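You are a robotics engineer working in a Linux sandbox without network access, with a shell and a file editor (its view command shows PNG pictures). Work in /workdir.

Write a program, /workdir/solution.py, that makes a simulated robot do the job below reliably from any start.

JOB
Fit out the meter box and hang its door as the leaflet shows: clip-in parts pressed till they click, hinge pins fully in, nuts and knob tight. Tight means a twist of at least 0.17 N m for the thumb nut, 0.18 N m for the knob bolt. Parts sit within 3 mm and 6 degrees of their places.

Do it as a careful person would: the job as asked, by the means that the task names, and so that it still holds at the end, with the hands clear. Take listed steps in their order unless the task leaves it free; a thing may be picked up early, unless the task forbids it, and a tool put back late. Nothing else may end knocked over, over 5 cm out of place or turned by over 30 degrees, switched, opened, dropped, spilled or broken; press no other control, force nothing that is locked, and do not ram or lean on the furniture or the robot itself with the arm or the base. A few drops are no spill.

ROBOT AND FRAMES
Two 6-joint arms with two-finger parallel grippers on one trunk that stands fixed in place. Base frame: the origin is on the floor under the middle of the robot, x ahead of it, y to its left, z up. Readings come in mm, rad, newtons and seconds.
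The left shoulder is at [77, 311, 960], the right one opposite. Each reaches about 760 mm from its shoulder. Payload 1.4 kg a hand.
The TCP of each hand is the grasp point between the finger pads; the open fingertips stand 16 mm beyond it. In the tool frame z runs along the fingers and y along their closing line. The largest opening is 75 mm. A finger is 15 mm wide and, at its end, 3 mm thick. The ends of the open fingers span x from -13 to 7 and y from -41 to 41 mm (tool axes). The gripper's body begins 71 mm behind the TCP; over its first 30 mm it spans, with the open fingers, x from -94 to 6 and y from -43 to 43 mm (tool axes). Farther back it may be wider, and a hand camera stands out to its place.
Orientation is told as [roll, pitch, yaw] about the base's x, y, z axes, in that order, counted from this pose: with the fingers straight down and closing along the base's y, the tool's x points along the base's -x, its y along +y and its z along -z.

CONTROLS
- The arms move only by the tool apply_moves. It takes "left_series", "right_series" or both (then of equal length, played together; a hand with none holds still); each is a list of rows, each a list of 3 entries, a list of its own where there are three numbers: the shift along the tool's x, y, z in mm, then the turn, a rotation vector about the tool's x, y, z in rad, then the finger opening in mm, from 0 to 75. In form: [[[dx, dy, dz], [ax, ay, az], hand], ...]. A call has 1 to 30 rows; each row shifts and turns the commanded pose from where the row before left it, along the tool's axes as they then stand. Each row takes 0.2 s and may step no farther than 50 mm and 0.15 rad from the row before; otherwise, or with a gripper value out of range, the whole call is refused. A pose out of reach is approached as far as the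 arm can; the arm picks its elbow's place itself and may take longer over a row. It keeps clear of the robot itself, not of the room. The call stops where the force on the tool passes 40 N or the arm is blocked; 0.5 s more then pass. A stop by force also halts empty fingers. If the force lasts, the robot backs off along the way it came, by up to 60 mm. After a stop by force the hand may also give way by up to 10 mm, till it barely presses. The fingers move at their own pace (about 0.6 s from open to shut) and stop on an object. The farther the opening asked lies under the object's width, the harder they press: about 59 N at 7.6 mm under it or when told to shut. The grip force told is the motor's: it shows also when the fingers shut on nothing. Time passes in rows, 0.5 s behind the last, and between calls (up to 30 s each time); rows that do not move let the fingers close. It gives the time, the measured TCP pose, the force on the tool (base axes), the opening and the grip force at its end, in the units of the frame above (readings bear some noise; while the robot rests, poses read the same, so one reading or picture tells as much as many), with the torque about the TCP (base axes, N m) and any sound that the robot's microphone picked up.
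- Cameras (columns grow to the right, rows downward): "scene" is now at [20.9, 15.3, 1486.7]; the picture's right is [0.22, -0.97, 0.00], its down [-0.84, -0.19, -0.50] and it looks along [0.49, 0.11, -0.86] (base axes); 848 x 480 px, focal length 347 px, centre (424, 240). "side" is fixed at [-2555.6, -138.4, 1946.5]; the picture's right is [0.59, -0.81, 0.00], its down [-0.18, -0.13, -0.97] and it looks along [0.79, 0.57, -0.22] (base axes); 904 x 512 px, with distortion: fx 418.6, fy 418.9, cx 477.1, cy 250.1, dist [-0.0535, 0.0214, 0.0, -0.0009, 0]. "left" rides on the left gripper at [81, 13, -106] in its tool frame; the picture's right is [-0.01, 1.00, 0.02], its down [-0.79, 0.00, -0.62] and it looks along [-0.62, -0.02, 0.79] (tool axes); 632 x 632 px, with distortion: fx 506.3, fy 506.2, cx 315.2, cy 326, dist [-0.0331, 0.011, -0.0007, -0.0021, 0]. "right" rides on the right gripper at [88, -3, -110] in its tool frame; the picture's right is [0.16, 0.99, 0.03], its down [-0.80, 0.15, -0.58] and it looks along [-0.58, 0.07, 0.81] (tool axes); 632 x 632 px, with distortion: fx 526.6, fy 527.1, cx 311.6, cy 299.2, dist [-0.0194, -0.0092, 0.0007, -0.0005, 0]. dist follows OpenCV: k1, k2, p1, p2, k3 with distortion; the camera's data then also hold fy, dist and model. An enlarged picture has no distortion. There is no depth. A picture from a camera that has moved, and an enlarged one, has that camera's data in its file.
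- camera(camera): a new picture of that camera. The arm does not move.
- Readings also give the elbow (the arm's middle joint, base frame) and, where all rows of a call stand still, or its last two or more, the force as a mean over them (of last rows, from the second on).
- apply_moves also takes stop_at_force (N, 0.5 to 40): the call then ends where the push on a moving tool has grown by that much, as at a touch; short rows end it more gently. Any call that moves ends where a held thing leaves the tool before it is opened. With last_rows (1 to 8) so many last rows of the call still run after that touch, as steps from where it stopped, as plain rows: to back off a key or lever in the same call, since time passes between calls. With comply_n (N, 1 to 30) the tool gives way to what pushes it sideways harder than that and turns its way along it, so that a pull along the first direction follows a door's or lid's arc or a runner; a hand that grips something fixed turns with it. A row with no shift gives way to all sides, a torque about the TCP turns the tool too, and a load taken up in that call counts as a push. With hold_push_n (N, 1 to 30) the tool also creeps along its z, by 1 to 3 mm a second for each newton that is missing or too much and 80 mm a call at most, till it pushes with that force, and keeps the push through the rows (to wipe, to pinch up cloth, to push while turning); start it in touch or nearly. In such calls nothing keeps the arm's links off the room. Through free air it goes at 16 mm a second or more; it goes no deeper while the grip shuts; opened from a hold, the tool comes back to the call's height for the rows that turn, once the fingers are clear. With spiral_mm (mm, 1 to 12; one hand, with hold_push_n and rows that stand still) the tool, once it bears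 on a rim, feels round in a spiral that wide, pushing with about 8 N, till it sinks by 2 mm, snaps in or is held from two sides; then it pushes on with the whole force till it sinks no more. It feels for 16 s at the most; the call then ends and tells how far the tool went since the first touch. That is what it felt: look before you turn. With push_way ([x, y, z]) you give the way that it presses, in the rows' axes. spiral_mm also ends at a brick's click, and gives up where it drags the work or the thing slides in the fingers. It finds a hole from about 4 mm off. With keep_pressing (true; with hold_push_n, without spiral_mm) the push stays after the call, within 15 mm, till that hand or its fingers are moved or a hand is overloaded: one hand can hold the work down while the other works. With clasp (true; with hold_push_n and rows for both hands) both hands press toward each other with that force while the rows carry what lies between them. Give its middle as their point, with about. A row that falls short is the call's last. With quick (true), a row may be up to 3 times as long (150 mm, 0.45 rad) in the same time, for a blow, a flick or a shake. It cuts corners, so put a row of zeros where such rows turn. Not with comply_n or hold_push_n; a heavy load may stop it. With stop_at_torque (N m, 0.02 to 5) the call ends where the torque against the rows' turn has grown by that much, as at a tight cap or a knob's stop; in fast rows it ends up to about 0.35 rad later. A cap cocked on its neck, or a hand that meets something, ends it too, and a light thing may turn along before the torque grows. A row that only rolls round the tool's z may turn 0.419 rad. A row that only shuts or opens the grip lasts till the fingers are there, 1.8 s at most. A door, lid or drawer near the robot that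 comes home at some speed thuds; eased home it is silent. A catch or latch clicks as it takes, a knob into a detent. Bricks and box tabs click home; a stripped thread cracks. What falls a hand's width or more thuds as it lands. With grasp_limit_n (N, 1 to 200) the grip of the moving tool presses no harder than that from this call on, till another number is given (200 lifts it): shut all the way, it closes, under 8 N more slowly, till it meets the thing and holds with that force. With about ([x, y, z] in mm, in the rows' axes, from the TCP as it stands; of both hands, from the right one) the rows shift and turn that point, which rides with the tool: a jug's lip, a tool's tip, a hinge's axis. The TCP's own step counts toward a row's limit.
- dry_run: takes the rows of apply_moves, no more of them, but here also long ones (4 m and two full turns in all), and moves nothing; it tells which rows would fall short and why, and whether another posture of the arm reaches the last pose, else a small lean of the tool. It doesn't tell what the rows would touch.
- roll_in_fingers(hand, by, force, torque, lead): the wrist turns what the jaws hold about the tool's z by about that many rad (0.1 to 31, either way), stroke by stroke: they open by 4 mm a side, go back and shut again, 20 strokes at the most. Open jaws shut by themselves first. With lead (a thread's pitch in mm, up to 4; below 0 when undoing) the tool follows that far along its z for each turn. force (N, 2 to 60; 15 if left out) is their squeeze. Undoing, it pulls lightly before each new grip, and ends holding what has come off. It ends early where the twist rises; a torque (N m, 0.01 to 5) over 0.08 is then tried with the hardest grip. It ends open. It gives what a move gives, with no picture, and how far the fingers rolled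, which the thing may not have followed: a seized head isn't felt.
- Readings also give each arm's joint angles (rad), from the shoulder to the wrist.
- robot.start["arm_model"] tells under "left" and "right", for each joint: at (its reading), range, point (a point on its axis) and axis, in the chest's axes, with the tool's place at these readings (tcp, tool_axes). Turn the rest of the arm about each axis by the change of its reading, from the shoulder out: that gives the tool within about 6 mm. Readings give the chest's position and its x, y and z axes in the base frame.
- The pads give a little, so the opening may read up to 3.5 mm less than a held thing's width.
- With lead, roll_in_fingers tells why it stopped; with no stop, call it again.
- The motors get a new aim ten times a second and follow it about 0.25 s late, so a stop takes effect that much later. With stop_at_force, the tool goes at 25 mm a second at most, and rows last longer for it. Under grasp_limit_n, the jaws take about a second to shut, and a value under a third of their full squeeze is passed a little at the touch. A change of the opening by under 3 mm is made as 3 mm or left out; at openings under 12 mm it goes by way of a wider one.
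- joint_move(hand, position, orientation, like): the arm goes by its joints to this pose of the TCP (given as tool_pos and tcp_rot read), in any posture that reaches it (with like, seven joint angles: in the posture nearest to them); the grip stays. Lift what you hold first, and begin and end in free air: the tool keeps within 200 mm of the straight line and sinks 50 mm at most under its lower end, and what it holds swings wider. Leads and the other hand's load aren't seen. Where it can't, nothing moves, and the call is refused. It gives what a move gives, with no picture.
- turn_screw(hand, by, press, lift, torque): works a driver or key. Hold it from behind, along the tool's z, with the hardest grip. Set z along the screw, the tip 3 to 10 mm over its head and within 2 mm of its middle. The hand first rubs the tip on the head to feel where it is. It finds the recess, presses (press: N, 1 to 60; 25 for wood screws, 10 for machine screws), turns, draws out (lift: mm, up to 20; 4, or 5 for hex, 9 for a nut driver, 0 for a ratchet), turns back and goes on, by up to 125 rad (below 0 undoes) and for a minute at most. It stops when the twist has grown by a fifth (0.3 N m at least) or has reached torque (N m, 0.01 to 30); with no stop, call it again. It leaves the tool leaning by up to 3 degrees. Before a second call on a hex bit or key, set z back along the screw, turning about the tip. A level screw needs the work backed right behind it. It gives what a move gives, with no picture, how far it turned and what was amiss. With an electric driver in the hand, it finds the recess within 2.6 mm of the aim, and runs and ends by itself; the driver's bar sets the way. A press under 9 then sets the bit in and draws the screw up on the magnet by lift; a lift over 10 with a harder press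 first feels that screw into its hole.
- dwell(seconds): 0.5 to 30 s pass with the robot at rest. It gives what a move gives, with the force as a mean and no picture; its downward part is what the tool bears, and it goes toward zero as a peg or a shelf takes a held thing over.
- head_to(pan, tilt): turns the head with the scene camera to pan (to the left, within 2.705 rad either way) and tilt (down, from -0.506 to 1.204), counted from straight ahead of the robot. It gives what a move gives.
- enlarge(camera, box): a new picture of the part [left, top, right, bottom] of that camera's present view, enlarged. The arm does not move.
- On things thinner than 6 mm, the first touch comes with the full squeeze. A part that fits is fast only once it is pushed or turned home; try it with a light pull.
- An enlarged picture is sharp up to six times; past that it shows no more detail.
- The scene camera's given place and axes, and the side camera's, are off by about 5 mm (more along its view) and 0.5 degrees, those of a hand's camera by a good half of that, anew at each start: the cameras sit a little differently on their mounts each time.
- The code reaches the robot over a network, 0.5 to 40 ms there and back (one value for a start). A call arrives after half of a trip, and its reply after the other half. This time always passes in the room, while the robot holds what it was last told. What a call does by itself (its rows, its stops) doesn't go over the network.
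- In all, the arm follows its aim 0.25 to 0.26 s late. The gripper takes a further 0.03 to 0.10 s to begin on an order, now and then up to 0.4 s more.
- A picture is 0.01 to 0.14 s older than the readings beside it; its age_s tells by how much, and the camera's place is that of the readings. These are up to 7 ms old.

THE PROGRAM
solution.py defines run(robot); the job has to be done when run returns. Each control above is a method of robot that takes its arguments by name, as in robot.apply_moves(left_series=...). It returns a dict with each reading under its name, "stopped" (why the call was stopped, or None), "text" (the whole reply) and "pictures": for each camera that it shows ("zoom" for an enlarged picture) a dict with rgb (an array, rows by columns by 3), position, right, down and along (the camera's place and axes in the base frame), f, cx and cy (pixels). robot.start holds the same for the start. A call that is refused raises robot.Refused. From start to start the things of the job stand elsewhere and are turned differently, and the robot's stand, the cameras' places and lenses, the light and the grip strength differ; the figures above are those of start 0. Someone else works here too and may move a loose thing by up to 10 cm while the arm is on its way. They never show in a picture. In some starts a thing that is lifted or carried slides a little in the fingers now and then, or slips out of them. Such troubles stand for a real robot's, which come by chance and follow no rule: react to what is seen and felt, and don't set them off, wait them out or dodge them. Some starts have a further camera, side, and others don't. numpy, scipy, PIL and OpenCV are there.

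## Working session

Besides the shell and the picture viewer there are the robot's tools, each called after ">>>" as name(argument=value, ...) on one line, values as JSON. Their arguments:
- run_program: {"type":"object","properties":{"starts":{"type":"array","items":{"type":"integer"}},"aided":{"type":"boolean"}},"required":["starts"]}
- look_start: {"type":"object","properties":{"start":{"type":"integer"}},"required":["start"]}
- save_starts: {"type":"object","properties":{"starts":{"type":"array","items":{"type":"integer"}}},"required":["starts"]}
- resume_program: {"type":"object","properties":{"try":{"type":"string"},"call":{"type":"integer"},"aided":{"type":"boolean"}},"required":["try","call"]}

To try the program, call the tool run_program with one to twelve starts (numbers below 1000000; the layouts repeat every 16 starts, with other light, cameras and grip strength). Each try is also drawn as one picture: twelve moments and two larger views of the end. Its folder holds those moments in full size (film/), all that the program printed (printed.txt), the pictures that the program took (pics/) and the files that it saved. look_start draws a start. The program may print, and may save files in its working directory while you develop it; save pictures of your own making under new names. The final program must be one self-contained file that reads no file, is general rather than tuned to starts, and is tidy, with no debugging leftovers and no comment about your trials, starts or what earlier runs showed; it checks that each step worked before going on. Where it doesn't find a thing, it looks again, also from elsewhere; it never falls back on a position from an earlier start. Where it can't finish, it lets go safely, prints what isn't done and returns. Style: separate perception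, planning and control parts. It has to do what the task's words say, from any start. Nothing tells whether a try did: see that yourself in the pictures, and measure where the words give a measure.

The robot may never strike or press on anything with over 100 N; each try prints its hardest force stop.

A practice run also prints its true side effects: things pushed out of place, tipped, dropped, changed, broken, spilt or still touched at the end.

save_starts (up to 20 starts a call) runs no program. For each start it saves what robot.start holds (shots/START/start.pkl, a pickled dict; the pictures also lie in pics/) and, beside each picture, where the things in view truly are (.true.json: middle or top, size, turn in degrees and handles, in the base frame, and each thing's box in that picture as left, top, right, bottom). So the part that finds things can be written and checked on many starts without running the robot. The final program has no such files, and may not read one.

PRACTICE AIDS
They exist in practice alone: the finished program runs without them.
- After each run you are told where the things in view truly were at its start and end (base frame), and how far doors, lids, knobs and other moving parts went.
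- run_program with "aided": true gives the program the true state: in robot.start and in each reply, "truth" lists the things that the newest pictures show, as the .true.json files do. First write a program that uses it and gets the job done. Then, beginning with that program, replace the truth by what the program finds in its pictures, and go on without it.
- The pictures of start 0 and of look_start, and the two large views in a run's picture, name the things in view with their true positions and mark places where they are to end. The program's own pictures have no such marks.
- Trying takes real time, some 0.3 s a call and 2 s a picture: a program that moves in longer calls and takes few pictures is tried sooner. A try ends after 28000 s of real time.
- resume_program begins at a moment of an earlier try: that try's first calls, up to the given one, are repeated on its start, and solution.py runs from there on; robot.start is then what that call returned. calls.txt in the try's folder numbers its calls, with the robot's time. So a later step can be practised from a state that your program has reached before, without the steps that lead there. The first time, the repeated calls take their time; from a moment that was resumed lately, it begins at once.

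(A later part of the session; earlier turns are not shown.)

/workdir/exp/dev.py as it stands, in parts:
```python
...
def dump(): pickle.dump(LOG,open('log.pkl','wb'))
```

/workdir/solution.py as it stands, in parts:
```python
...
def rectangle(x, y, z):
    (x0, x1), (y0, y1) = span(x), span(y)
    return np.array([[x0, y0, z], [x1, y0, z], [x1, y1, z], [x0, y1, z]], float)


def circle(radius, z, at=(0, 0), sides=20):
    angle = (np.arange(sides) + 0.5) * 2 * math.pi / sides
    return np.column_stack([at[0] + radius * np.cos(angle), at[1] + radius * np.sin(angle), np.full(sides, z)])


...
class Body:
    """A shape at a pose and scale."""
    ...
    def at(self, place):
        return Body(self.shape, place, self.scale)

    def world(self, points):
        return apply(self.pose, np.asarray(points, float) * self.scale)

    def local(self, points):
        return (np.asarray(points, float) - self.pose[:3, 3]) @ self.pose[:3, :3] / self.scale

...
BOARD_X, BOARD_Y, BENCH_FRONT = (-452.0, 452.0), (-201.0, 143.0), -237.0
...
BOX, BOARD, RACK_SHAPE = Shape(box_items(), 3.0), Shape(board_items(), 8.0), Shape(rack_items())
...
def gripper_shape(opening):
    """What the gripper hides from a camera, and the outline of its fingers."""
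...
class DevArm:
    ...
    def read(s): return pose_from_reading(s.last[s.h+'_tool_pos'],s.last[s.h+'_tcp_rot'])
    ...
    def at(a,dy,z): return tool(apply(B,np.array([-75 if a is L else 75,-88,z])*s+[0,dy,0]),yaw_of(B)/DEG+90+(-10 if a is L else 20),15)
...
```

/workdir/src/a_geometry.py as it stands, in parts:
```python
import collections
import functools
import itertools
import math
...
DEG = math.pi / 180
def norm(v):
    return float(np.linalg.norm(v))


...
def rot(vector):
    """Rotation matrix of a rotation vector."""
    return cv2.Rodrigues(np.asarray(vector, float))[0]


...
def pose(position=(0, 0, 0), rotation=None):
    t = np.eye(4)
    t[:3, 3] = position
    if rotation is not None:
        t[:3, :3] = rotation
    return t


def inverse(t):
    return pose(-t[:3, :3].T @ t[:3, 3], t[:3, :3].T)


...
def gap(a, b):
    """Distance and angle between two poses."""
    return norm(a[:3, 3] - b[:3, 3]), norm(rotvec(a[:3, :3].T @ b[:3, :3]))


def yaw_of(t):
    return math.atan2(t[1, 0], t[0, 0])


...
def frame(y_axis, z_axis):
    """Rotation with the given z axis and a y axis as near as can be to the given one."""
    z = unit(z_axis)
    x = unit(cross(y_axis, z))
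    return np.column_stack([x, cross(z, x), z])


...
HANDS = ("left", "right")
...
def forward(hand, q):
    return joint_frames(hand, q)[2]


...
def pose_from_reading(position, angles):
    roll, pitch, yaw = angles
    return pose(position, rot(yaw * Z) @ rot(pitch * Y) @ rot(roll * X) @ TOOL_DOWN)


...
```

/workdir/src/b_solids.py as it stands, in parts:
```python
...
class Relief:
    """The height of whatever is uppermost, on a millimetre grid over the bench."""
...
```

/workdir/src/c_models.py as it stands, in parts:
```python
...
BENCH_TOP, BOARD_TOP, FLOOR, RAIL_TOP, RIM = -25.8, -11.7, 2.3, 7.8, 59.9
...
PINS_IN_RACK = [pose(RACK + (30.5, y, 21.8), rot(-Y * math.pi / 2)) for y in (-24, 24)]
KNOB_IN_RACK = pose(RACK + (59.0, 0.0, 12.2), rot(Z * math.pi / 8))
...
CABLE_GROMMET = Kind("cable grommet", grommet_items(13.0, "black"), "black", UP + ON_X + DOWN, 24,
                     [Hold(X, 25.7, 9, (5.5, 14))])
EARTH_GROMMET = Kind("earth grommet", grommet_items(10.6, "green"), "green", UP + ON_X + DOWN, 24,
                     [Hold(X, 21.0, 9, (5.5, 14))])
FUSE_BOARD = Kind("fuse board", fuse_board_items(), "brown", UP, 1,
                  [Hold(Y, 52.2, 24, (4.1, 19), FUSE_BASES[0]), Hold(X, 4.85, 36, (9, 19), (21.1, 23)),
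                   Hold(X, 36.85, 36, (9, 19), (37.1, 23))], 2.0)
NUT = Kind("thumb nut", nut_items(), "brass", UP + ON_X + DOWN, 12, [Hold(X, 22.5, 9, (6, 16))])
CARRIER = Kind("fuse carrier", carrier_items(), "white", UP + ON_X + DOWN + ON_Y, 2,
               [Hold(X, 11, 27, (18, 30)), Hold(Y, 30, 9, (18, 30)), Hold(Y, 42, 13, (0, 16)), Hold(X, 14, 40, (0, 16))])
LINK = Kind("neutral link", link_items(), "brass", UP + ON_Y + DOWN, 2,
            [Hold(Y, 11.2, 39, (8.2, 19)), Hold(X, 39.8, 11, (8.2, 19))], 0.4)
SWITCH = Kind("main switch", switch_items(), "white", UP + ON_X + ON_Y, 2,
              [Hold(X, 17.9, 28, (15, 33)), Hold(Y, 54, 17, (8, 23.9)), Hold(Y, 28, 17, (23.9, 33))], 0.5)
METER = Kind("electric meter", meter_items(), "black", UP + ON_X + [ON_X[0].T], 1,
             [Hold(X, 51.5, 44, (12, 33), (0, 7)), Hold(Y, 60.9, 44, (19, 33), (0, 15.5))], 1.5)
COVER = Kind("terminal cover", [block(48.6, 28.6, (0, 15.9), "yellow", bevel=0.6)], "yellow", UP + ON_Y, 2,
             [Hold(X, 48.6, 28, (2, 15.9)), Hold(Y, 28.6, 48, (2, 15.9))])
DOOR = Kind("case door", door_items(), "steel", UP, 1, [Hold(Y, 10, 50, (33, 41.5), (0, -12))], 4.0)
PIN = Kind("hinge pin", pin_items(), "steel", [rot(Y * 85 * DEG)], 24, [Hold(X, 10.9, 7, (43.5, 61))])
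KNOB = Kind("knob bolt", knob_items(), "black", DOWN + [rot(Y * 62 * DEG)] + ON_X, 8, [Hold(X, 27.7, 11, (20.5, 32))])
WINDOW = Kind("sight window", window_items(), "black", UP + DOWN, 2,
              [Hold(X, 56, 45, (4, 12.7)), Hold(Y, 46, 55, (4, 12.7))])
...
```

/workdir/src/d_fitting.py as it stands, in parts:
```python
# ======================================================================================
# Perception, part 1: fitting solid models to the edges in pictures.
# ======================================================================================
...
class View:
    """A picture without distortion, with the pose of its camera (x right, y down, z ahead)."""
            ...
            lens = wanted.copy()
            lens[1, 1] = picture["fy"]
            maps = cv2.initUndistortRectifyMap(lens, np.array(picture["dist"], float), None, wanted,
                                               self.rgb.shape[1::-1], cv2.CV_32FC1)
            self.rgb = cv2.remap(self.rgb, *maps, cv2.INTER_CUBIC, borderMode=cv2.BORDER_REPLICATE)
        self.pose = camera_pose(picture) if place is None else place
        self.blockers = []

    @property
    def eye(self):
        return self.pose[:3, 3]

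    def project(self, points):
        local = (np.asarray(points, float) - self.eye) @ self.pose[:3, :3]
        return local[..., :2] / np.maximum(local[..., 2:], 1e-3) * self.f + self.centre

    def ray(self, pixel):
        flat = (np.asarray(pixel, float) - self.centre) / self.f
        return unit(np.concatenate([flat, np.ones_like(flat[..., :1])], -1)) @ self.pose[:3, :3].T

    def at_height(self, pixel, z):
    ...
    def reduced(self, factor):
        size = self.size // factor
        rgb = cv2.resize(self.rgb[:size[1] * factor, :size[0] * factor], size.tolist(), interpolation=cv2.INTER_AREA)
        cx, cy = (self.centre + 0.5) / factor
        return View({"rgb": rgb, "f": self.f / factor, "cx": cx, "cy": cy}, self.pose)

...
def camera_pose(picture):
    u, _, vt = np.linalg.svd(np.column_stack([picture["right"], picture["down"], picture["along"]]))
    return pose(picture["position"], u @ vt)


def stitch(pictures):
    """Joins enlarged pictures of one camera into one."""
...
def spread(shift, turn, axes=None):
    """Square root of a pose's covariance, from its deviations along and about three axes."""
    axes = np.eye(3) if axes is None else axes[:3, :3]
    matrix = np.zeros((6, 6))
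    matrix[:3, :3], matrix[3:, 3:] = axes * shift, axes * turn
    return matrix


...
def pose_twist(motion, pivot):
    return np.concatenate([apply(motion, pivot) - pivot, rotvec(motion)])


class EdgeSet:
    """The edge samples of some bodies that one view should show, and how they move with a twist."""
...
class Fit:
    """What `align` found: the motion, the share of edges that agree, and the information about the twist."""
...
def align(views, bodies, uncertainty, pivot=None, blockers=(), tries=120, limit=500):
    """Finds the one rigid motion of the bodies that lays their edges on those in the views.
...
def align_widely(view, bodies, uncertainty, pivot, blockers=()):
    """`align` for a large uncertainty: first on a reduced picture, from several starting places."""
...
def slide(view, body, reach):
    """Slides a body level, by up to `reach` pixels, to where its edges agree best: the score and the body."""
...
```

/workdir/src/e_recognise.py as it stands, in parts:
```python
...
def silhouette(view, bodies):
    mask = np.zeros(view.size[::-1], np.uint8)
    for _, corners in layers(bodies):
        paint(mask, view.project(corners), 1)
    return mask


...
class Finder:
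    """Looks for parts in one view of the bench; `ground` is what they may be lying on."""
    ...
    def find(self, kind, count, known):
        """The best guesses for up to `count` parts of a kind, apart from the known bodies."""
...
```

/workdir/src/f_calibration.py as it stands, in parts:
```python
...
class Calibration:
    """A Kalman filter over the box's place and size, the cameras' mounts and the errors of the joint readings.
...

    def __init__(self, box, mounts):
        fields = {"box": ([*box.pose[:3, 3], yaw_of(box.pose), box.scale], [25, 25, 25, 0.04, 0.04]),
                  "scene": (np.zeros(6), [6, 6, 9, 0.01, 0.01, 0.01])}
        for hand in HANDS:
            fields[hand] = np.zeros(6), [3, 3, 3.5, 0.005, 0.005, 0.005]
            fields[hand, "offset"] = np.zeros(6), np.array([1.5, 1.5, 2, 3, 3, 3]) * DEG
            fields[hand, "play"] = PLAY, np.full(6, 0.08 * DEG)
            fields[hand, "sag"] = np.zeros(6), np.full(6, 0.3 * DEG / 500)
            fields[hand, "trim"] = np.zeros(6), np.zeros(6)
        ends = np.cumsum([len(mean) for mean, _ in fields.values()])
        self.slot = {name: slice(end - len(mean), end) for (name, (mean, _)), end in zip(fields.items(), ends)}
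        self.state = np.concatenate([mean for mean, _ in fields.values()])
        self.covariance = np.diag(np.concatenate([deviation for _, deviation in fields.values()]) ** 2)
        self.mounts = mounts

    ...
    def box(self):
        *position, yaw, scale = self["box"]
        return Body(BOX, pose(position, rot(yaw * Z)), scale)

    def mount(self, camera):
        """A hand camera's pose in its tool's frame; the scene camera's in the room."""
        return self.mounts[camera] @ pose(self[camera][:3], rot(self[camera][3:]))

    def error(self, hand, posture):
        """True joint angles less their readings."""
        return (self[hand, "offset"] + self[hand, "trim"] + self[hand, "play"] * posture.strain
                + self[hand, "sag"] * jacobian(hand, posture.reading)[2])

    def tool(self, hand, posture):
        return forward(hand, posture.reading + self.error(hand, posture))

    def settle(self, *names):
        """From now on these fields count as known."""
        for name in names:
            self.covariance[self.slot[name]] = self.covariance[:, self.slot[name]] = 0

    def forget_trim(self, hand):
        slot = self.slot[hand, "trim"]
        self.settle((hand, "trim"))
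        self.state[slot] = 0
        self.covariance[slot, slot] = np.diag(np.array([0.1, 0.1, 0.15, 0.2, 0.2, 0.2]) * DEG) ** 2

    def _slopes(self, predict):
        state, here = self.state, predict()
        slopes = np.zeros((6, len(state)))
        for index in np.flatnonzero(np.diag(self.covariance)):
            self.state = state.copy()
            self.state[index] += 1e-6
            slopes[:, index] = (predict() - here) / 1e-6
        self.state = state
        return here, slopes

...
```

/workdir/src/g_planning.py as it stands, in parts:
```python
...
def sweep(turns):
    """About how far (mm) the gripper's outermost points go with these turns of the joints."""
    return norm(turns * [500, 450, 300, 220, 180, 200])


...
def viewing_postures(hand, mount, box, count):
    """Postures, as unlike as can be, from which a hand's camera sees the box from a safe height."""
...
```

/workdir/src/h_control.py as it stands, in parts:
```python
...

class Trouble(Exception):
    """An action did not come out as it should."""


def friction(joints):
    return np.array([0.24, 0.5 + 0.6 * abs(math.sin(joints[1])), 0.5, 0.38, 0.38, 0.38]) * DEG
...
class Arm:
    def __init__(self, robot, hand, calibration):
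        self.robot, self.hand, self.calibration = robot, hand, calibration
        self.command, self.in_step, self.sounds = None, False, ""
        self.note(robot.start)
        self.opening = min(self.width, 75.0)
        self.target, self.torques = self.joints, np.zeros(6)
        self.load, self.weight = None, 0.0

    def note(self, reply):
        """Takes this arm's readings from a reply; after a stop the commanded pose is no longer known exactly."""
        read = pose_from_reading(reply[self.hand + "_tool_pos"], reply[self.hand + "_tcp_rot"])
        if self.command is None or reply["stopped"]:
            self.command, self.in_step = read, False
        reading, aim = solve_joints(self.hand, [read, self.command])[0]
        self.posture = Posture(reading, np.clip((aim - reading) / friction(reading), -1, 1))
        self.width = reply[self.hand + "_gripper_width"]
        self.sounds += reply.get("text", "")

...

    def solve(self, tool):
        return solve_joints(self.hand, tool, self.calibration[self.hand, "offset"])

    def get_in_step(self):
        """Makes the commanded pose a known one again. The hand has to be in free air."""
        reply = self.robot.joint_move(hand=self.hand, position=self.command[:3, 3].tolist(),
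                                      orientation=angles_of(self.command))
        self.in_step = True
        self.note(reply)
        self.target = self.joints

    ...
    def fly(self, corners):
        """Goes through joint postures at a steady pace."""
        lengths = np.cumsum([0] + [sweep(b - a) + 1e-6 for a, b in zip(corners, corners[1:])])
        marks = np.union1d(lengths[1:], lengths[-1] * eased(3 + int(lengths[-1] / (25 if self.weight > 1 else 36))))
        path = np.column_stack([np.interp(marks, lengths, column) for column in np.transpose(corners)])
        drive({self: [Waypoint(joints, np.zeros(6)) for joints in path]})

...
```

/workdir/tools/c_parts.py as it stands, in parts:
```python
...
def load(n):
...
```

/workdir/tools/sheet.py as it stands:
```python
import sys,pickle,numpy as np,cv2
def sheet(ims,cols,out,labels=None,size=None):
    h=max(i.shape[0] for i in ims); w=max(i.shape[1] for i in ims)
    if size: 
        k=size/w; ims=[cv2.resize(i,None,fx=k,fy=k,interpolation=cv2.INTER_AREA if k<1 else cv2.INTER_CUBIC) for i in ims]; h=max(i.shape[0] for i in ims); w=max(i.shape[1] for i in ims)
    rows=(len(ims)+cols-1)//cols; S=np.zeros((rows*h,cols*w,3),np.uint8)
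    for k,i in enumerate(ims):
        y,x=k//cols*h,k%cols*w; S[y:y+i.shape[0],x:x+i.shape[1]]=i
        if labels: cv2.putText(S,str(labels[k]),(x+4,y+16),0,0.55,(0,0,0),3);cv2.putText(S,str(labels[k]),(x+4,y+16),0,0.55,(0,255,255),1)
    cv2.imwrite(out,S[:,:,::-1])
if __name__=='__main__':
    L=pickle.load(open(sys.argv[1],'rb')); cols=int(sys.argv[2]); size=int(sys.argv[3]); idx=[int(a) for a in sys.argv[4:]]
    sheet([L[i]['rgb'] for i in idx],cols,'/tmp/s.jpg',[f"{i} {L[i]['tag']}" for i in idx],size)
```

```bash
cd /workdir && rm -f .gitignore && mkdir -p bak && cp -r src bak/01 && python3 - <<'E'
import re
p='src/f_calibration.py'; s=open(p).read()
s=s.replace('''    def __init__(self, box, mounts):
        fields = {"box": ([*box.pose[:3, 3], yaw_of(box.pose), box.scale], [25, 25, 25, 0.04, 0.04]),''','''    def __init__(self, mounts):
        fields = {"box": (np.zeros(5), [25, 25, 25, 0.04, 0.04]),''')
s=s.replace('''        return Body(BOX, pose(position, rot(yaw * Z)), scale)
''','''        return Body(BOX, pose(position, rot(yaw * Z)), scale)

    @box.setter
    def box(self, body):
        self["box"][:] = *body.pose[:3, 3], yaw_of(body.pose), body.scale
''')
i=s.index('    def _slopes')
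s=s[:i]+'''    def _slopes(self, camera, view, pivot):
        """The twist by which things should seem moved in the view, and how that changes with the state."""
        state, here = self.state, pose_twist(view.pose @ inverse(camera()), pivot)
        slopes = np.zeros((6, len(state)))
        for index in np.flatnonzero(np.diag(self.covariance)):
            self.state = state.copy()
            self.state[index] += 1e-6
            slopes[:, index] = (pose_twist(view.pose @ inverse(camera()), pivot) - here) / 1e-6
        self.state = state
        return here, slopes

    def learn(self, camera, view, fit, noise):
        """Takes in a fit of bodies whose places are known but for `noise` (see `spread`).

        `camera()` gives the camera's pose among these bodies by the filter's state.
        """
        noise, before = noise @ noise.T + np.linalg.inv(fit.information + np.diag([1e-4] * 3 + [1] * 3)), self.state
        for _ in range(3 if norm(fit.twist[:3]) > 6 else 1):
            expected, slopes = self._slopes(camera, view, fit.pivot)
            gain = self.covariance @ slopes.T @ np.linalg.inv(slopes @ self.covariance @ slopes.T + noise)
            self.state = before + gain @ (fit.twist - expected + slopes @ (self.state - before))
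        keep = np.eye(len(before)) - gain @ slopes
        self.covariance = keep @ self.covariance @ keep.T + gain @ noise @ gain.T
        view.move_to(camera())

    def observe(self, camera, view, bodies, pivot, noise, least, blockers=()):
        """Fits the bodies to the view and, if the score is at least `least`, learns from that. Gives the fit."""
        slopes = self._slopes(camera, view, pivot)[1]
        doubt = 1.5 * np.linalg.cholesky(slopes @ self.covariance @ slopes.T + noise @ noise.T)
        wide = norm(doubt[:3]) > 12
        fit = align_widely(view, bodies, doubt, pivot, blockers) if wide else align([view], bodies, doubt, pivot, blockers)
        if fit.score >= least:
            self.learn(camera, view, fit, noise)
        return fit
'''
open(p,'w').write(s)
p='src/d_fitting.py'; s=open(p).read()
s=s.replace('''    def project(self, points):''','''    def move_to(self, place):
        """Corrects the camera's pose; what rides with the camera goes along."""
        motion, self.pose = place @ inverse(self.pose), place
        self.blockers = [body.at(motion @ body.pose) for body in self.blockers]

    def project(self, points):''')
open(p,'w').write(s)
E
cat > src/f_world.py <<'E'


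# ======================================================================================
# Perception, part 4: the state of the bench.
# ======================================================================================

HEAD_PAN, HEAD_TILT, TILE = 0.08, 0.92, np.array([159, 90])
LOOSE = ((DOOR, 1), (FUSE_BOARD, 1), (METER, 1), (WINDOW, 1), (SWITCH, 1), (COVER, 1), (CARRIER, 3), (LINK, 1),
         (CABLE_GROMMET, 2), (EARTH_GROMMET, 1), (NUT, 2))


class Trouble(Exception):
    """Something was not found, or an action did not come out as it should."""


class Part:
    """One part of the kit: where it is (None while that is not known) and whether it has been fitted."""

    def __init__(self, kind, body=None):
        self.kind, self.body, self.fitted = kind, body, False


class World:
    """Keeps track of the box on its board and of the parts, by the head's and the hands' cameras."""

    def __init__(self, robot):
        self.robot, self.parts, self.home = robot, [], None
        start = robot.start
        self.calibration = Calibration({
            hand: inverse(pose_from_reading(start[hand + "_tool_pos"], start[hand + "_tcp_rot"]))
            @ camera_pose(start["pictures"][hand]) for hand in HANDS})

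    @property
    def box(self):
        return self.calibration.box

    @property
    def jig(self):
        box = self.box
        return [box, Body(BOARD, box.pose, box.scale), Body(RACK_SHAPE, box.pose, box.scale)]

    def bodies(self, *without):
        return self.jig + [part.body for part in self.parts if part.body and part not in without]

    def relief(self, bodies):
        return Relief(self.box.world((0, 0, BENCH_TOP))[2], bodies)

    def whole_view(self):
        return View(self.robot.camera(camera="scene")["pictures"]["scene"])

    def scene_view(self, points):
        """A sharp view from the head of the region round some points."""
        pixels = self.overview.project(points)
        low, high = np.clip([pixels.min(0) - 6, pixels.max(0) + 6], 0, self.overview.size)
        counts = np.maximum(np.ceil((high - low) / (TILE - 1)), 1).astype(int)
        first = np.clip((low + high - counts * (TILE - 1)) / 2, 0, None).astype(int)
        corners = [np.minimum(first + index * (TILE - 1), self.overview.size - TILE) for index in np.ndindex(*counts)]
        tiles = [self.robot.enlarge(camera="scene", box=[*c.tolist(), *(c + TILE).tolist()]) for c in corners]
        return View(stitch([tile["pictures"]["zoom"] for tile in tiles]), self.calibration.mount("scene"))

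    def hand_view(self, arm):
        view = View(self.robot.camera(camera=arm.hand)["pictures"][arm.hand], arm.tool @ self.calibration.mount(arm.hand))
        view.blockers = [Body(gripper_shape(round(arm.width)), arm.tool)] + ([arm.held] if arm.part else [])
        return view

    def find_box(self):
        """Turns the head to the bench and finds the box."""
        for pan, tilt in ((0, 0), (0.12, -0.05), (-0.12, 0.05)):
            self.robot.head_to(pan=HEAD_PAN + pan, tilt=HEAD_TILT + tilt)
            view = self.overview = self.whole_view()
            self.calibration.mounts["scene"] = view.pose
            places = itertools.product(range(450, 771, 80), range(-240, 321, 80), range(-105, -74, 5))
            hits = [slide(view, Body(BOX, pose((x, y, 765), rot(Z * yaw * DEG)), 0.96), 14) for x, y, yaw in places]
            self.calibration.box = max(hits, key=lambda hit: hit[0])[1]
            sharp, motion, middle = self.scene_view(self.jig[1].corners), np.eye(4), self.box.middle
            for picture, across, along, lean, turn, count in (
                    (view, 4, 40, 0.01, 0.05, 1), (view, 2, 15, 0.012, 0.012, 3),
                    (sharp.reduced(2), 1.5, 5, 0.008, 0.004, 3), (sharp, 2, 2, 0.004, 0.004, 3)):
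                doubt = spread([across, across, along], 0, frame(Y, middle - view.eye)) + spread(0, [lean, lean, turn])
                fit = align([picture], [body.at(motion @ body.pose) for body in self.jig[:count]], doubt, limit=1200)
                motion = fit.motion @ motion
            if fit.score > 0.3:
                fit = Fit(pose_twist(motion, middle), middle, fit.score, fit.information, fit.samples)
                return self.calibration.learn(self._among_jig("scene"), sharp, fit, spread(0.3, 0.001))
        raise Trouble("the box was not found")

    def _among_jig(self, camera, arm=None):
        """A function that gives a camera's pose among the jig's bodies as they now stand, by the filter's state."""
        then = self.box

        def place():
            now, eye = self.box, (arm.tool if arm else np.eye(4)) @ self.calibration.mount(camera)
            return then.place(pose(now.local(eye[:3, 3]), now.pose[:3, :3].T @ eye[:3, :3]))

        return place

    def sight_fingers(self, arm, view):
        """Learns from the empty fingers' outline how the camera sits on the hand."""
        view = copy.copy(view)
        view.pose, view.blockers = self.calibration.mount(arm.hand), []
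        return self.calibration.observe(lambda: self.calibration.mount(arm.hand), view,
                                        [Body(gripper_shape(round(arm.width, 1)), np.eye(4))], np.zeros(3),
                                        spread(0.3, 0.01), 0.35)

    def sight(self, arm, view, pivot, least=0.3):
        """Learns from the things in a hand's view where the hand is. Tells whether they were recognised."""
        self.calibration.forget_trim(arm.hand)
        camera = self._among_jig(arm.hand, arm)
        view.move_to(camera())
        firm = self.jig + [part.body for part in self.parts if part.fitted]
        loose = [part.body for part in self.parts if part.body and not part.fitted]
        return self.calibration.observe(camera, view, firm, pivot, spread(0.15, 0.001), least, loose).score >= least

    def take_stock(self):
        """Fixes the box's place as known and finds all the parts."""
        self.calibration.settle("box", "scene")
        box = self.home = self.box
        self.overview.pose = self.calibration.mount("scene")
        self.parts = [Part(kind) for kind, count in LOOSE for _ in range(count)]
        self.parts += [Part(kind, Body(kind.shape, box.place(place), box.scale))
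                       for kind, place in zip((KNOB, PIN, PIN), (KNOB_IN_RACK, *PINS_IN_RACK))]
        self.survey()

    def finder(self, view):
        grey = np.median(view.rgb[silhouette(view, [self.box]) > 0], axis=0)
        return Finder(view, self.box, grey, self.relief(self.jig + [part.body for part in self.parts if part.fitted]))

    def survey(self):
        """Looks over the whole bench for the parts whose place is not known."""
        area = rectangle(1150, (BENCH_FRONT - 10, BOARD_Y[1] + 70), BOARD_TOP)
        finder = self.finder(self.scene_view(np.vstack([self.box.world(area), self.home.world(area)])))
        for kind, _ in LOOSE:
            missing = [part for part in self.parts if part.kind is kind and not part.body]
            for part, guess in zip(missing, finder.find(kind, len(missing), self.bodies()) if missing else []):
                if guess.score > 0.25:
                    part.body = guess.body
E
python3 - <<'E'
p='/workdir/src/h_control.py'; s=open(p).read()
s=s.replace('''class Trouble(Exception):
    """An action did not come out as it should."""


''','')
s=s.replace("self.load, self.weight = None, 0.0","self.part, self.load, self.weight = None, None, 0.0")
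s=s.replace('''    def solve(self, tool):''','''    @property
    def held(self):
        return self.load.at(self.tool @ self.load.pose)

    def solve(self, tool):''')
s=s.replace('''    def get_in_step(self):
        """Makes the commanded pose a known one again. The hand has to be in free air."""
''','''    def get_in_step(self, command=None):
        """Makes the commanded pose a known one again. The hand has to be in free air."""
        self.command = self.command if command is None else command
''')
open(p,'w').write(s)
p='/workdir/src/a_geometry.py'; s=open(p).read()
s=s.replace("import collections\n","import collections\nimport copy\n")
open(p,'w').write(s)
E
cat > exp/dev2.py <<'E'


import pickle, time, os, traceback
np.set_printoptions(precision=2,suppress=True,linewidth=200)
LOG=[]
class Spy:
    """wraps the robot: counts calls, keeps last truth and reply"""
    def __init__(s,r): s.r=r; s.start=r.start; s.Refused=r.Refused; s.n=0; s.truth={}; s.last=r.start; s.t0=time.time()
    def __getattr__(s,name):
        f=getattr(s.r,name)
        def g(**kw):
            o=f(**kw); s.n+=1
            if o.get('truth'): s.truth=o['truth']
            if 'left_tool_pos' in o: s.last=o
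            return o
        return g
SPY=[None]
def say(*a): print(f'[{SPY[0].n} {SPY[0].last["clock"]:.0f}s]',*a,flush=True)
def drawn(v,bs,name,others=(),zoom=1):
    im=cv2.resize(v.rgb,None,fx=zoom,fy=zoom,interpolation=cv2.INTER_CUBIC)
    if bs:
        e=EdgeSet(v,bs,others,np.zeros(3),3000)
        for u in (e.pixels+.5)*zoom-.5: cv2.circle(im,tuple((u*16).astype(int)),6,(255,0,255),-1,cv2.LINE_AA,4)
    os.makedirs('dbg',exist_ok=True); cv2.imwrite(f'dbg/{SPY[0].n:04d}_{name.replace(" ","_")}.jpg',im[:,:,::-1],[1,88])
E
cat > exp/e5.py <<'E'
def run(robot):
    robot=SPY[0]=Spy(robot); w=World(robot); cal=w.calibration
    arms={h:Arm(robot,h,cal) for h in HANDS}
    for h,a in arms.items(): a.get_in_step(PARKED[h])
    w.find_box(); say('box',cal['box'],cal['scene'],time.time()-robot.t0)
    obs=cal.observe
    def observe(*a,**k):
        t=time.time(); f=obs(*a,**k); say(f'  fit {f.score:.2f}',f.twist[:3],f.twist[3:]/DEG,f'{time.time()-t:.1f}'); return f
    cal.observe=observe
    for h,a in arms.items():
        a.opening=30
        for k,q in enumerate(viewing_postures(h,cal.mount(h),w.box,8)):
            a.fly([a.joints,q]); v=w.hand_view(a); e=gap(a.tool,forward(h,q))[0]
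            if k<3: w.sight_fingers(a,v)
            w.sight(a,v,w.box.middle); drawn(v,w.jig,h); say(h,round(e,1),cal[h,'offset']/DEG,cal['box'])
        say(cal[h],cal[h,'play']/DEG,cal[h,'sag']/DEG*500)
        a.fly([a.joints,a.solve(PARKED[h])[0]])
    say(np.sqrt(np.diag(cal.covariance))[:11],time.time()-robot.t0)
    w.take_stock(); robot.camera(camera='scene')
    for p in w.parts:
        tr=[t for t in robot.truth if t['name']==p.kind.name]
        if not p.body: print('missing',p.kind.name)
        elif tr: print(p.kind.name,p.body.middle,min((p.body.middle-t['centre'] for t in tr),key=norm),max(tr[0]['size'])/271.3 if p.kind is DOOR else '')
    say(time.time()-robot.t0)
E
cat > mk.sh <<'E'
#!/bin/bash
cd /workdir; cat src/*.py ${@/#/exp/} > solution.py; python3 -c "exec(compile(open('solution.py').read(),'solution.py','exec'))"
E
chmod +x mk.sh; ./mk.sh dev2.py e5.py
```

```text
(no output)
```

>>> run_program(starts=[0,14], aided=true)

```text
start 0: the program ran to its end; ended at 112 s after 60 calls; force stops 0; side effects: none; picture: runs/012_start0/film.png
truly, at the start (base frame, mm): fuse board middle [674.0, -261.0, 766.0], turned -65.0 degrees; case door middle [596.0, 370.0, 777.0], turned 91.0 degrees; hinge pin middle [406.0, 432.0, 778.0], turned 88.0 degrees; hinge pin middle [451.0, 433.0, 778.0], turned 88.0 degrees; cable grommet middle [404.0, 174.0, 765.0], turned 21.0 degrees; cable grommet middle [435.0, 106.0, 765.0], turned -2.0 degrees; earth grommet middle [362.0, 326.0, 751.0], turned 11.0 degrees; thumb nut middle [435.0, -105.0, 765.0], turned -48.0 degrees; thumb nut middle [365.0, -47.0, 750.0], turned -156.0 degrees; fuse carrier middle [415.0, 53.0, 764.0], turned 134.0 degrees; fuse carrier middle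 [418.0, -298.0, 764.0], turned 118.0 degrees; fuse carrier middle [450.0, -220.0, 764.0], turned 36.0 degrees; neutral link middle [390.0, -278.0, 766.0], turned 59.0 degrees; main switch middle [485.0, -316.0, 766.0], turned -151.0 degrees; electric meter middle [533.0, -130.0, 773.0], turned 119.0 degrees; terminal cover middle [519.0, -252.0, 765.0], turned -75.0 degrees
truly, at the end (base frame, mm): fuse board middle [674.0, -261.0, 766.0], turned -65.0 degrees; case door middle [596.0, 370.0, 777.0], turned 91.0 degrees; hinge pin middle [406.0, 432.0, 778.0], turned 88.0 degrees; hinge pin middle [451.0, 433.0, 778.0], turned 88.0 degrees; cable grommet middle [404.0, 174.0, 765.0], turned 21.0 degrees; cable grommet middle [435.0, 106.0, 765.0], turned -2.0 degrees; earth grommet middle [362.0, 326.0, 751.0], turned 11.0 degrees; thumb nut middle [435.0, -105.0, 765.0], turned -48.0 degrees; thumb nut middle [365.0, -47.0, 750.0], turned -156.0 degrees; fuse carrier middle [415.0, 53.0, 764.0], turned 134.0 degrees; fuse carrier middle [418.0, -298.0, 764.0], turned 118.0 degrees; fuse carrier middle [450.0, -220.0, 764.0], turned 36.0 degrees; neutral link middle [390.0, -278.0, 766.0], turned 59.0 degrees; main switch middle [485.0, -316.0, 766.0], turned -151.0 degrees; electric meter middle [533.0, -130.0, 773.0], turned 119.0 degrees; terminal cover middle [519.0, -252.0, 765.0], turned -75.0 degrees
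 1.4 [-0.8   1.66 -1.21  4.07  0.73 -4.15] [560.87  67.3  767.78  -1.57   0.94]
[32 62s]   fit 0.68 [-0.14  0.04  0.19] [ 0.04  0.03 -0.19] 0.0
[32 62s]   fit 0.53 [-0.22 -0.61 -3.21] [-0.16 -0.23  0.28] 0.1
[32 62s] right 1.9 [-0.88  1.5  -1.14  4.36  0.69 -3.92] [560.21  65.69 767.77  -1.58   0.94]
[34 66s]   fit 0.71 [-0.06  0.05  0.15] [-0.   -0.   -0.15] 0.0
[34 66s]   fit 0.58 [1.3  0.56 3.17] [ 0.19 -0.04 -0.3 ] 0.1
[34 66s] right 2.5 [-0.95  1.25 -0.74  4.3   0.65 -3.98] [559.56  64.51 768.56  -1.58   0.94]
[37 74s]   fit 0.60 [ 0.93  1.58 -1.43] [-0.07  0.04  0.03] 0.1
[37 74s] right 4.0 [-1.01  1.43 -0.76  4.26  0.59 -4.2 ] [560.44  65.34 767.65  -1.58   0.94]
[39 78s]   fit 0.54 [-0.47 -1.15  2.63] [-0.04 -0.08 -0.04] 0.1
[39 78s] right 3.5 [-1.05  1.5  -0.55  3.94  0.53 -4.24] [560.71  65.41 766.5   -1.58   0.94]
[41 83s]   fit 0.51 [-0.39 -1.61 -1.85] [ 0.01  0.27 -0.22] 0.1
[41 83s] right 3.2 [-1.03  1.53 -0.56  3.93  0.53 -4.28] [560.77  65.44 766.43  -1.58   0.94]
[44 90s]   fit 0.50 [ 0.31 -0.46  3.88] [ 0.15 -0.35 -0.25] 0.1
[44 90s] right 0.9 [-1.06  1.45 -0.63  3.98  0.41 -4.35] [560.8   65.45 766.78  -1.58   0.94]
[46 94s]   fit 0.58 [-0.62 -3.   -2.88] [-0.26  0.32 -0.25] 0.1
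[46 94s] right 2.7 [-1.04  1.44 -0.74  4.04  0.39 -4.35] [560.71  65.5  767.26  -1.58   0.94]
[46 94s] [-1.57  0.6   0.95  0.   -0.    0.  ] [-0.17 -0.17 -0.06  0.   -0.08 -0.09] [ 0.    0.09  0.01 -0.02  0.01 -0.  ]
[47 99s] [0.87 1.33 1.82 0.   0.   1.74 1.96 1.66 0.   0.   0.  ] 59.25885534286499
case door [595.7  362.74 776.63] [-0.3  -7.26 -0.37] 0.9436048654625875
fuse board [ 663.58 -270.13  765.34] [-10.42  -9.13  -0.66] 
electric meter [ 524.34 -136.29  773.23] [-8.66 -6.29  0.23] 
main switch [ 474.35 -322.35  764.66] [-10.65  -6.35  -1.34] 
terminal cover [ 509.14 -258.69  763.72] [-9.86 -6.69 -1.28] 
fuse carrier [ 440.76 -225.09  762.81] [-9.24 -5.09 -1.19] 
fuse carrier [410.07  48.5  762.82] [-4.93 -4.5  -1.18] 
fuse carrier [ 407.26 -303.29  762.81] [-10.74  -5.29  -1.19] 
neutral link [ 379.66 -282.64  765.22] [-10.34  -4.64  -0.78] 
cable grommet [401.12 169.3  764.46] [-2.88 -4.7  -0.54] 
cable grommet [430.87 100.61 764.23] [-4.13 -5.39 -0.77] 
earth grommet [361.04 321.77 750.93] [-0.96 -4.23 -0.07] 
thumb nut [358.51 -51.2  750.45] [-6.49 -4.2   0.45] 
thumb nut [ 427.04 -109.94  763.75] [-7.96 -4.94 -1.25] 
hinge pin [406.8  426.95 776.79] [ 0.8  -5.05 -1.21] 
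hinge pin [452.12 426.67 776.79] [ 1.12 -6.33 -1.21] 
[60 99s] 80.66095161437988

start 14: the program ran to its end; ended at 103 s after 58 calls; force stops 0; side effects: none; picture: runs/012_start14/film.png
truly, at the start (base frame, mm): fuse board middle [707.0, -405.0, 758.0], turned -85.0 degrees; case door middle [703.0, 290.0, 769.0], turned -93.0 degrees; hinge pin middle [518.0, 354.0, 770.0], turned 85.0 degrees; hinge pin middle [565.0, 352.0, 770.0], turned 85.0 degrees; cable grommet middle [511.0, 132.0, 757.0], turned -96.0 degrees; cable grommet middle [520.0, -40.0, 757.0], turned -132.0 degrees; earth grommet middle [467.0, 150.0, 742.0], turned -42.0 degrees; thumb nut middle [452.0, -164.0, 742.0], turned 164.0 degrees; thumb nut middle [452.0, -73.0, 742.0], turned -145.0 degrees; fuse carrier middle [603.0, -453.0, 755.0], turned 21.0 degrees; fuse carrier middle [496.0, -394.0, 755.0], turned -70.0 degrees; fuse carrier middle [509.0, -309.0, 755.0], turned 9.0 degrees; neutral link middle [463.0, -301.0, 758.0], turned 103.0 degrees; main switch middle [574.0, -422.0, 757.0], turned 93.0 degrees; electric meter middle [572.0, -208.0, 765.0], turned 82.0 degrees; terminal cover middle [603.0, -330.0, 756.0], turned 117.0 degrees
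truly, at the end (base frame, mm): fuse board middle [707.0, -405.0, 758.0], turned -85.0 degrees; case door middle [703.0, 290.0, 769.0], turned -93.0 degrees; hinge pin middle [518.0, 354.0, 770.0], turned 85.0 degrees; hinge pin middle [565.0, 352.0, 770.0], turned 85.0 degrees; cable grommet middle [511.0, 132.0, 757.0], turned -96.0 degrees; cable grommet middle [520.0, -40.0, 757.0], turned -132.0 degrees; earth grommet middle [467.0, 150.0, 742.0], turned -42.0 degrees; thumb nut middle [452.0, -164.0, 742.0], turned 164.0 degrees; thumb nut middle [452.0, -73.0, 742.0], turned -145.0 degrees; fuse carrier middle [603.0, -453.0, 755.0], turned 21.0 degrees; fuse carrier middle [496.0, -394.0, 755.0], turned -70.0 degrees; fuse carrier middle [509.0, -309.0, 755.0], turned 9.0 degrees; neutral link middle [463.0, -301.0, 758.0], turned 103.0 degrees; main switch middle [574.0, -422.0, 757.0], turned 93.0 degrees; electric meter middle [572.0, -208.0, 765.0], turned 82.0 degrees; terminal cover middle [603.0, -330.0, 756.0], turned 117.0 degrees
9 48s] right 2.2 [ 0.57 -0.44  0.75  1.41  0.91 -1.24] [654.33 -29.99 761.66  -1.61   0.99]
[31 54s]   fit 0.70 [-0.13 -0.01  0.3 ] [0.13 0.32 0.2 ] 0.0
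[31 54s]   fit 0.57 [ 1.89 -1.9   0.11] [-0.17 -0.29 -0.2 ] 0.1
[31 54s] right 2.5 [ 0.57 -0.37  0.72  1.57  0.83 -1.19] [654.23 -30.55 760.92  -1.61   0.99]
[33 58s]   fit 0.73 [-0.06  0.    0.1 ] [0.1  0.19 0.21] 0.0
[33 58s]   fit 0.55 [0.76 0.64 3.13] [ 0.03 -0.33 -0.2 ] 0.1
[33 58s] right 1.4 [ 0.46 -0.2   0.58  1.52  0.64 -1.38] [654.82 -30.14 760.24  -1.61   0.99]
[35 60s]   fit 0.48 [1.35 0.12 1.96] [ 0.08 -0.37  0.15] 0.1
[35 60s] right 3.6 [ 0.48 -0.28  0.66  1.53  0.7  -1.32] [654.74 -30.32 760.12  -1.61   0.99]
[38 69s]   fit 0.53 [-0.34 -0.35  0.76] [ 0.15 -0.17  0.13] 0.1
[38 69s] right 8.0 [ 0.51 -0.42  0.72  1.61  0.81 -1.16] [654.16 -30.81 760.8   -1.61   0.99]
[40 74s]   fit 0.52 [-0.02 -0.95  1.38] [ 0.08 -0.1  -0.13] 0.1
[40 74s] right 2.4 [ 0.48 -0.34  0.85  1.47  0.78 -1.2 ] [654.3  -31.04 760.08  -1.61   0.99]
[42 79s]   fit 0.53 [-1.24  0.6  -0.89] [0.07 0.2  0.09] 0.1
[42 79s] right 3.1 [ 0.48 -0.34  0.83  1.48  0.8  -1.21] [654.34 -31.01 760.13  -1.61   0.99]
[44 84s]   fit 0.55 [-0.41 -0.75 -0.38] [ 0.1  -0.   -0.05] 0.1
[44 84s] right 1.6 [ 0.48 -0.25  0.66  1.57  0.79 -1.25] [654.54 -30.79 760.11  -1.61   0.99]
[44 84s] [ 2.79 -0.94  0.52 -0.01  0.   -0.  ] [-0.18 -0.06 -0.04 -0.04 -0.08 -0.04] [ 0.   -0.13 -0.01 -0.02 -0.06  0.01]
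[45 89s] [0.93 1.63 1.93 0.   0.   2.1  1.86 2.18 0.   0.   0.  ] 56.18166947364807
case door [692.95 290.94 769.33] [-10.05   0.94   0.33] 0.9915223000368595
fuse board [ 699.31 -402.54  758.31] [-7.69  2.46  0.31] 
electric meter [ 563.71 -206.72  766.16] [-8.29  1.28  1.16] 
main switch [ 566.87 -420.3   757.4 ] [-7.13  1.7   0.4 ] 
terminal cover [ 595.36 -327.93  756.39] [-7.64  2.07  0.39] 
fuse carrier [ 501.97 -307.02  755.43] [-7.03  1.98  0.43] 
fuse carrier [ 595.64 -450.86  755.44] [-7.36  2.14  0.44] 
fuse carrier [ 488.87 -392.43  755.43] [-7.13  1.57  0.43] 
neutral link [ 455.79 -300.37  757.95] [-7.21  0.63 -0.05] 
cable grommet [511.48 -39.19 756.92] [-8.52  0.81 -0.08] 
cable grommet [501.88 132.55 756.92] [-9.12  0.55 -0.08] 
earth grommet [457.34 150.26 743.02] [-9.66  0.26  1.02] 
thumb nut [442.65 -71.7  742.52] [-9.35  1.3   0.52] 
thumb nut [ 443.87 -162.56  742.52] [-8.13  1.44  0.52] 
hinge pin [506.93 353.12 770.1 ] [-11.07  -0.88   0.1 ] 
hinge pin [554.34 351.14 770.1 ] [-10.66  -0.86   0.1 ] 
[58 89s] 80.38438987731934
```

```bash
cd /workdir && ls runs/012_start0 runs/012_start0/pics | head -60; cat runs/012_start0/pics/*right.json | head -c 900; head -30 runs/012_start0/calls.txt | cut -c1-200; head -32 runs/012_start0/printed.txt; cd tools; python3 -c "
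from calib import *
J=pickle.load(open('../data/jigs2.pkl','rb')); C=pickle.load(open('../data/cal.pkl','rb'))
for n in (0,5): print(J[n][0][:3,3],yaw_of(J[n][0]),J[n][1],C[n][0][:3,3],yaw_of(C[n][0]),C[n][1][17:23]/DEG,C[n][1][29:35]/DEG)
"; cat a_cal.py
```

```text
runs/012_start0:
calls.txt
dbg
film
film.png
pics
printed.txt
solution.py

runs/012_start0/pics:
000_left.json
000_left.png
000_right.json
000_right.png
000_scene.json
000_scene.png
000_side.json
000_side.png
004_scene.json
004_scene.png
005_zoom.json
005_zoom.png
006_zoom.json
006_zoom.png
007_zoom.json
007_zoom.png
008_zoom.json
008_zoom.png
009_zoom.json
009_zoom.png
010_zoom.json
010_zoom.png
013_left.json
013_left.png
015_left.json
015_left.png
018_left.json
018_left.png
022_left.json
022_left.png
024_left.json
024_left.png
027_left.json
027_left.png
030_left.json
030_left.png
032_left.json
032_left.png
037_right.json
037_right.png
039_right.json
039_right.png
042_right.json
042_right.png
046_right.json
046_right.png
049_right.json
049_right.png
051_right.json
051_right.png
{"position": [203.3, -166.7, 1138.6], "right": [-0.157, 0.9874, -0.0211], "down": [0.7953, 0.1391, 0.59], "along": [0.5855, 0.0758, -0.8072], "f": 526.6, "cx": 311.6, "cy": 299.2, "fy": 527.1, "dist": [-0.0194, -0.0092, 0.0007, -0.0005, 0], "model": "radial", "age_s": 0.132}{"position": [281.5, -64.8, 1026.4], "right": [-0.5138, 0.8552, 0.068], "down": [0.5134, 0.243, 0.823], "along": [0.6873, 0.4578, -0.5639], "f": 526.6, "cx": 311.6, "cy": 299.2, "fy": 527.1, "dist": [-0.0194, -0.0092, 0.0007, -0.0005, 0], "model": "radial", "age_s": 0.103}{"position": [537.3, -259.2, 1017.8], "right": [-0.9539, -0.1377, -0.2667], "down": [-0.3, 0.4716, 0.8292], "along": [0.0115, 0.8711, -0.4911], "f": 526.6, "cx": 311.6, "cy": 299.2, "fy": 527.1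, "dist": [-0.0194, -0.0092, 0.0007, -0.0005, 0], "model": "radial", "age_s": 0.128}{"position": [328.7, -196.8, 986.5], "right": [-0.7567, 0.1944, -0.6241], "1 1.0 s joint_move
2 2.4 s joint_move
3 3.5 s head_to
4 3.5 s camera
5 3.7 s enlarge
6 3.7 s enlarge
7 3.8 s enlarge
8 3.8 s enlarge
9 3.8 s enlarge
10 3.8 s enlarge
11 8.9 s apply_moves
12 8.9 s camera
13 13.0 s apply_moves
14 13.0 s camera
15 19.6 s apply_moves
16 19.6 s camera
17 26.4 s apply_moves
18 27.7 s apply_moves
19 27.7 s camera
20 30.9 s apply_moves
21 30.9 s camera
22 36.3 s apply_moves
23 36.3 s camera
24 42.1 s apply_moves
25 42.2 s camera
26 46.2 s apply_moves
27 46.2 s camera
28 51.8 s apply_moves
29 57.0 s apply_moves
30 57.0 s camera
[10 4s] box [564.49  75.94 763.44  -1.56   0.96] [-0.12 -0.01 -0.24 -0.    0.   -0.  ] 6.176545858383179
[12 9s]   fit 0.78 [-1.58  1.77 -1.97] [0.27 0.24 0.09] 0.0
[12 9s]   fit 0.57 [10.75 -2.9   4.64] [-1.88 -0.5   2.51] 0.7
[12 9s] left 1.6 [-0.36 -0.15  0.44  0.84 -0.95  2.41] [566.38  75.01 762.63  -1.56   0.96]
[14 13s]   fit 0.80 [-0.02  0.07 -0.09] [0.26 0.09 0.18] 0.0
[14 13s]   fit 0.53 [ 0.99  0.41 -1.35] [0.06 0.33 0.33] 0.1
[14 13s] left 1.3 [-0.19 -0.08  0.9   0.1  -0.74  2.8 ] [566.93  74.78 761.2   -1.56   0.95]
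[16 20s]   fit 0.76 [0.04 0.01 0.09] [0.27 0.09 0.13] 0.0
[16 20s]   fit 0.56 [-4.35 -2.3  -1.02] [0.46 0.3  0.15] 0.1
[16 20s] left 2.7 [-0.17  0.17 -0.04  0.76 -0.41  2.96] [563.77  74.52 767.8   -1.56   0.94]
[19 28s]   fit 0.57 [ 1.14 -1.01  2.82] [ 0.06 -0.3  -0.03] 0.1
[19 28s] left 5.2 [-0.14  0.22 -0.06  0.7  -0.3   3.  ] [564.44  73.83 767.6   -1.56   0.94]
[21 31s]   fit 0.67 [-0.87  0.04 -0.72] [0.07 0.06 0.01] 0.1
[21 31s] left 7.6 [-0.15  0.16  0.01  0.65 -0.29  2.97] [564.09  73.78 767.6   -1.56   0.94]
[23 36s]   fit 0.59 [-1.43  0.9  -2.33] [0.21 0.22 0.07] 0.1
[23 36s] left 3.1 [-0.15  0.15 -0.12  0.74 -0.24  2.98] [564.08  73.66 767.78  -1.56   0.94]
[25 42s]   fit 0.68 [-0.67 -0.32  0.99] [ 0.09 -0.05 -0.05] 0.1
[25 42s] left 2.8 [-0.11  0.12 -0.19  0.85 -0.2   3.05] [563.82  73.85 768.52  -1.56   0.94]
[27 46s]   fit 0.55 [0.84 0.73 0.62] [ 0.02 -0.05  0.15] 0.1
[27 46s] left 2.0 [-0.12  0.12 -0.17  0.83 -0.19  3.04] [563.78  73.8  768.54  -1.56   0.94]
[27 46s] [-2.24 -2.54  0.55 -0.    0.    0.  ] [-0.18 -0.06 -0.04 -0.05 -0.05 -0.05] [ 0.   -0.1  -0.03 -0.03 -0.05 -0.  ]
[30 57s]   fit 0.68 [ 1.06  1.74 -0.6 ] [-0.05 -0.1  -0.25] 0.0
[30 57s]   fit 0.60 [ 9.83 10.85 23.15] [ 4.46 -2.31 -3.68] 0.7
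[30 57s] right 1.4 [-0.8   1.66 -1.21  4.07  0.73 -4.15] [560.87  67.3  767.78  -1.57   0.94]
[32 62s]   fit 0.68 [-0.14  0.04  0.19] [ 0.04  0.03 -0.19] 0.0
[32 62s]   fit 0.53 [-0.22 -0.61 -3.21] [-0.16 -0.23  0.28] 0.1
[32 62s] right 1.9 [-0.88  1.5  -1.14  4.36  0.69 -3.92] [560.21  65.69 767.77  -1.58   0.94]
[34 66s]   fit 0.71 [-0.06  0.05  0.15] [-0.   -0.   -0.15] 0.0
[34 66s]   fit 0.58 [1.3  0.56 3.17] [ 0.19 -0.04 -0.3 ] 0.1
[34 66s] right 2.5 [-0.95  1.25 -0.74  4.3   0.65 -3.98] [559.56  64.51 768.56  -1.58   0.94]
[37 74s]   fit 0.60 [ 0.93  1.58 -1.43] [-0.07  0.04  0.03] 0.1
[37 74s] right 4.0 [-1.01  1.43 -0.76  4.26  0.59 -4.2 ] [560.44  65.34 767.65  -1.58   0.94]
[566.07  73.81 768.47] -1.5591258725380366 0.9436048654625875 [560.62  66.14 769.73] -1.5736072141829383 [-1.11  0.18 -0.01  0.78 -0.3   2.73] [-1.1   1.58 -2.04  5.14  0.32 -4.31]
[618.22 112.78 768.02] -1.4787191430883175 0.9878363435311462 [618.76 110.82 763.26] -1.4790402110850358 [ 0.62  0.55  0.54 -0.22  1.8   0.01] [-1.73  0.98  0.27  1.92 -1.96  1.42]
"""offsets for views0/views5 with one box pose for both arms -> data/cal.pkl"""
from a_err2 import *
def play(r): return np.clip((r['qc']-r['q'])/(np.array([.3,1.0,.7,.5,.5,.5])*DEG),-1,1)
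if __name__=='__main__':
  cal={}
  for n in (5,0):
    T,rec=out[n]
    for r in rec:
        r['q']=solve_joints(r['h'],r['read'])[0]; r['qc']=solve_joints(r['h'],r['cmd'])[0]; r['mount']=inverse(r['read'])@r['cam']; r['tau']=torques(r['h'],r['q']); r['play']=play(r)
    for use_k in (1e-6,.02):
        def res(x,full=False):
            B=pose(T[:3,3]+x[:3],rot(Z*(yaw_of(T)+x[3]))); sc=1+x[4]; b=x[5:11]; k=x[11:17]; e=[]
            for r in rec:
                y=x[17:29] if r['h']=='left' else x[29:]
                bc=r['box_in_cam'].copy(); bc[:3,3]*=sc
                true=B@inverse(bc)@inverse(r['mount']@pose(y[6:9],rot(y[9:]))); model=forward(r['h'],r['q']+y[:6]+k*r['tau']+b*r['play'])
                e.append(np.r_[true[:3,3]-model[:3,3],150*rotvec(true[:3,:3]@model[:3,:3].T)])
            if full: return np.array(e),B
            return np.r_[np.ravel(e),x/np.r_[[15]*3,.02,.005,[.005]*6,[use_k]*6,([.05]*6+[3]*3+[.005]*3)*2]]
        x=least_squares(res,np.zeros(41),loss='soft_l1',x_scale='jac',max_nfev=12).x; e,B=res(x,True)
        print(n,'box',B[:3,3],yaw_of(B)/DEG,'sc',x[4],'play',x[5:11]/DEG,'k',x[11:17]/DEG,'rms',e.std(0))
        for y in (x[17:29],x[29:]): print('   off',y[:6]/DEG,'mount',y[6:9],y[9:]/DEG)
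        if use_k<1e-3: cal[n]=(B,x)
  pickle.dump(cal,open('/workdir/data/cal.pkl','wb'))
```

```bash
cd /workdir && cat > exp/e6.py <<'E'
def run(robot):
    robot=SPY[0]=Spy(robot); w=World(robot); cal=w.calibration
    arms={h:Arm(robot,h,cal) for h in HANDS}
    for h,a in arms.items(): a.get_in_step(PARKED[h])
    w.find_box(); w.scene_view(w.box.corners); truth=list(robot.truth); robot.camera(camera='scene'); truth+=robot.truth
    for h,a in arms.items():
        a.opening=30; Q=viewing_postures(h,cal.mount(h),w.box,26); q=Q[0]
        for k in range(len(Q)):
            q=Q.pop(0 if k<4 else int(np.argmin([sweep(x-q) for x in Q])))
            a.fly([a.joints,q])
            for rep in range(1+(k%3==0)):
                if rep: a.fly([a.joints,q+np.random.choice([-1,1],6)*2.5*DEG])
                pic=robot.camera(camera=h)['pictures'][h]
                v=View(pic,a.tool@cal.mount(h)); v.blockers=[Body(gripper_shape(round(a.width)),a.tool)]
                ff=w.sight_fingers(a,v) if k<3 else None
                w.sight(a,v,w.box.middle); b=w.box
                f=align([v],w.jig,spread(1.5,.004),limit=1200); g=align([v],w.jig[:1],spread(1.5,.004),limit=1200)
                LOG.append(dict(h=h,read=a.posture.reading,strain=a.posture.strain,cmd=a.command,target=a.target-cal.error(h,a.posture),pic=camera_pose(pic)@inverse(cal.mounts[h]),
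                    cam=inverse(f.motion@b.pose)@v.pose,cam1=inverse(g.motion@b.pose)@v.pose,scale=b.scale,score=f.score,info=f.information))
        a.fly([a.joints,a.solve(PARKED[h])[0]])
    pickle.dump((LOG,truth,cal.mounts,cal.state,cal.slot),open('log.pkl','wb'))
E
./mk.sh dev2.py e6.py
```

```text
(no output)
```

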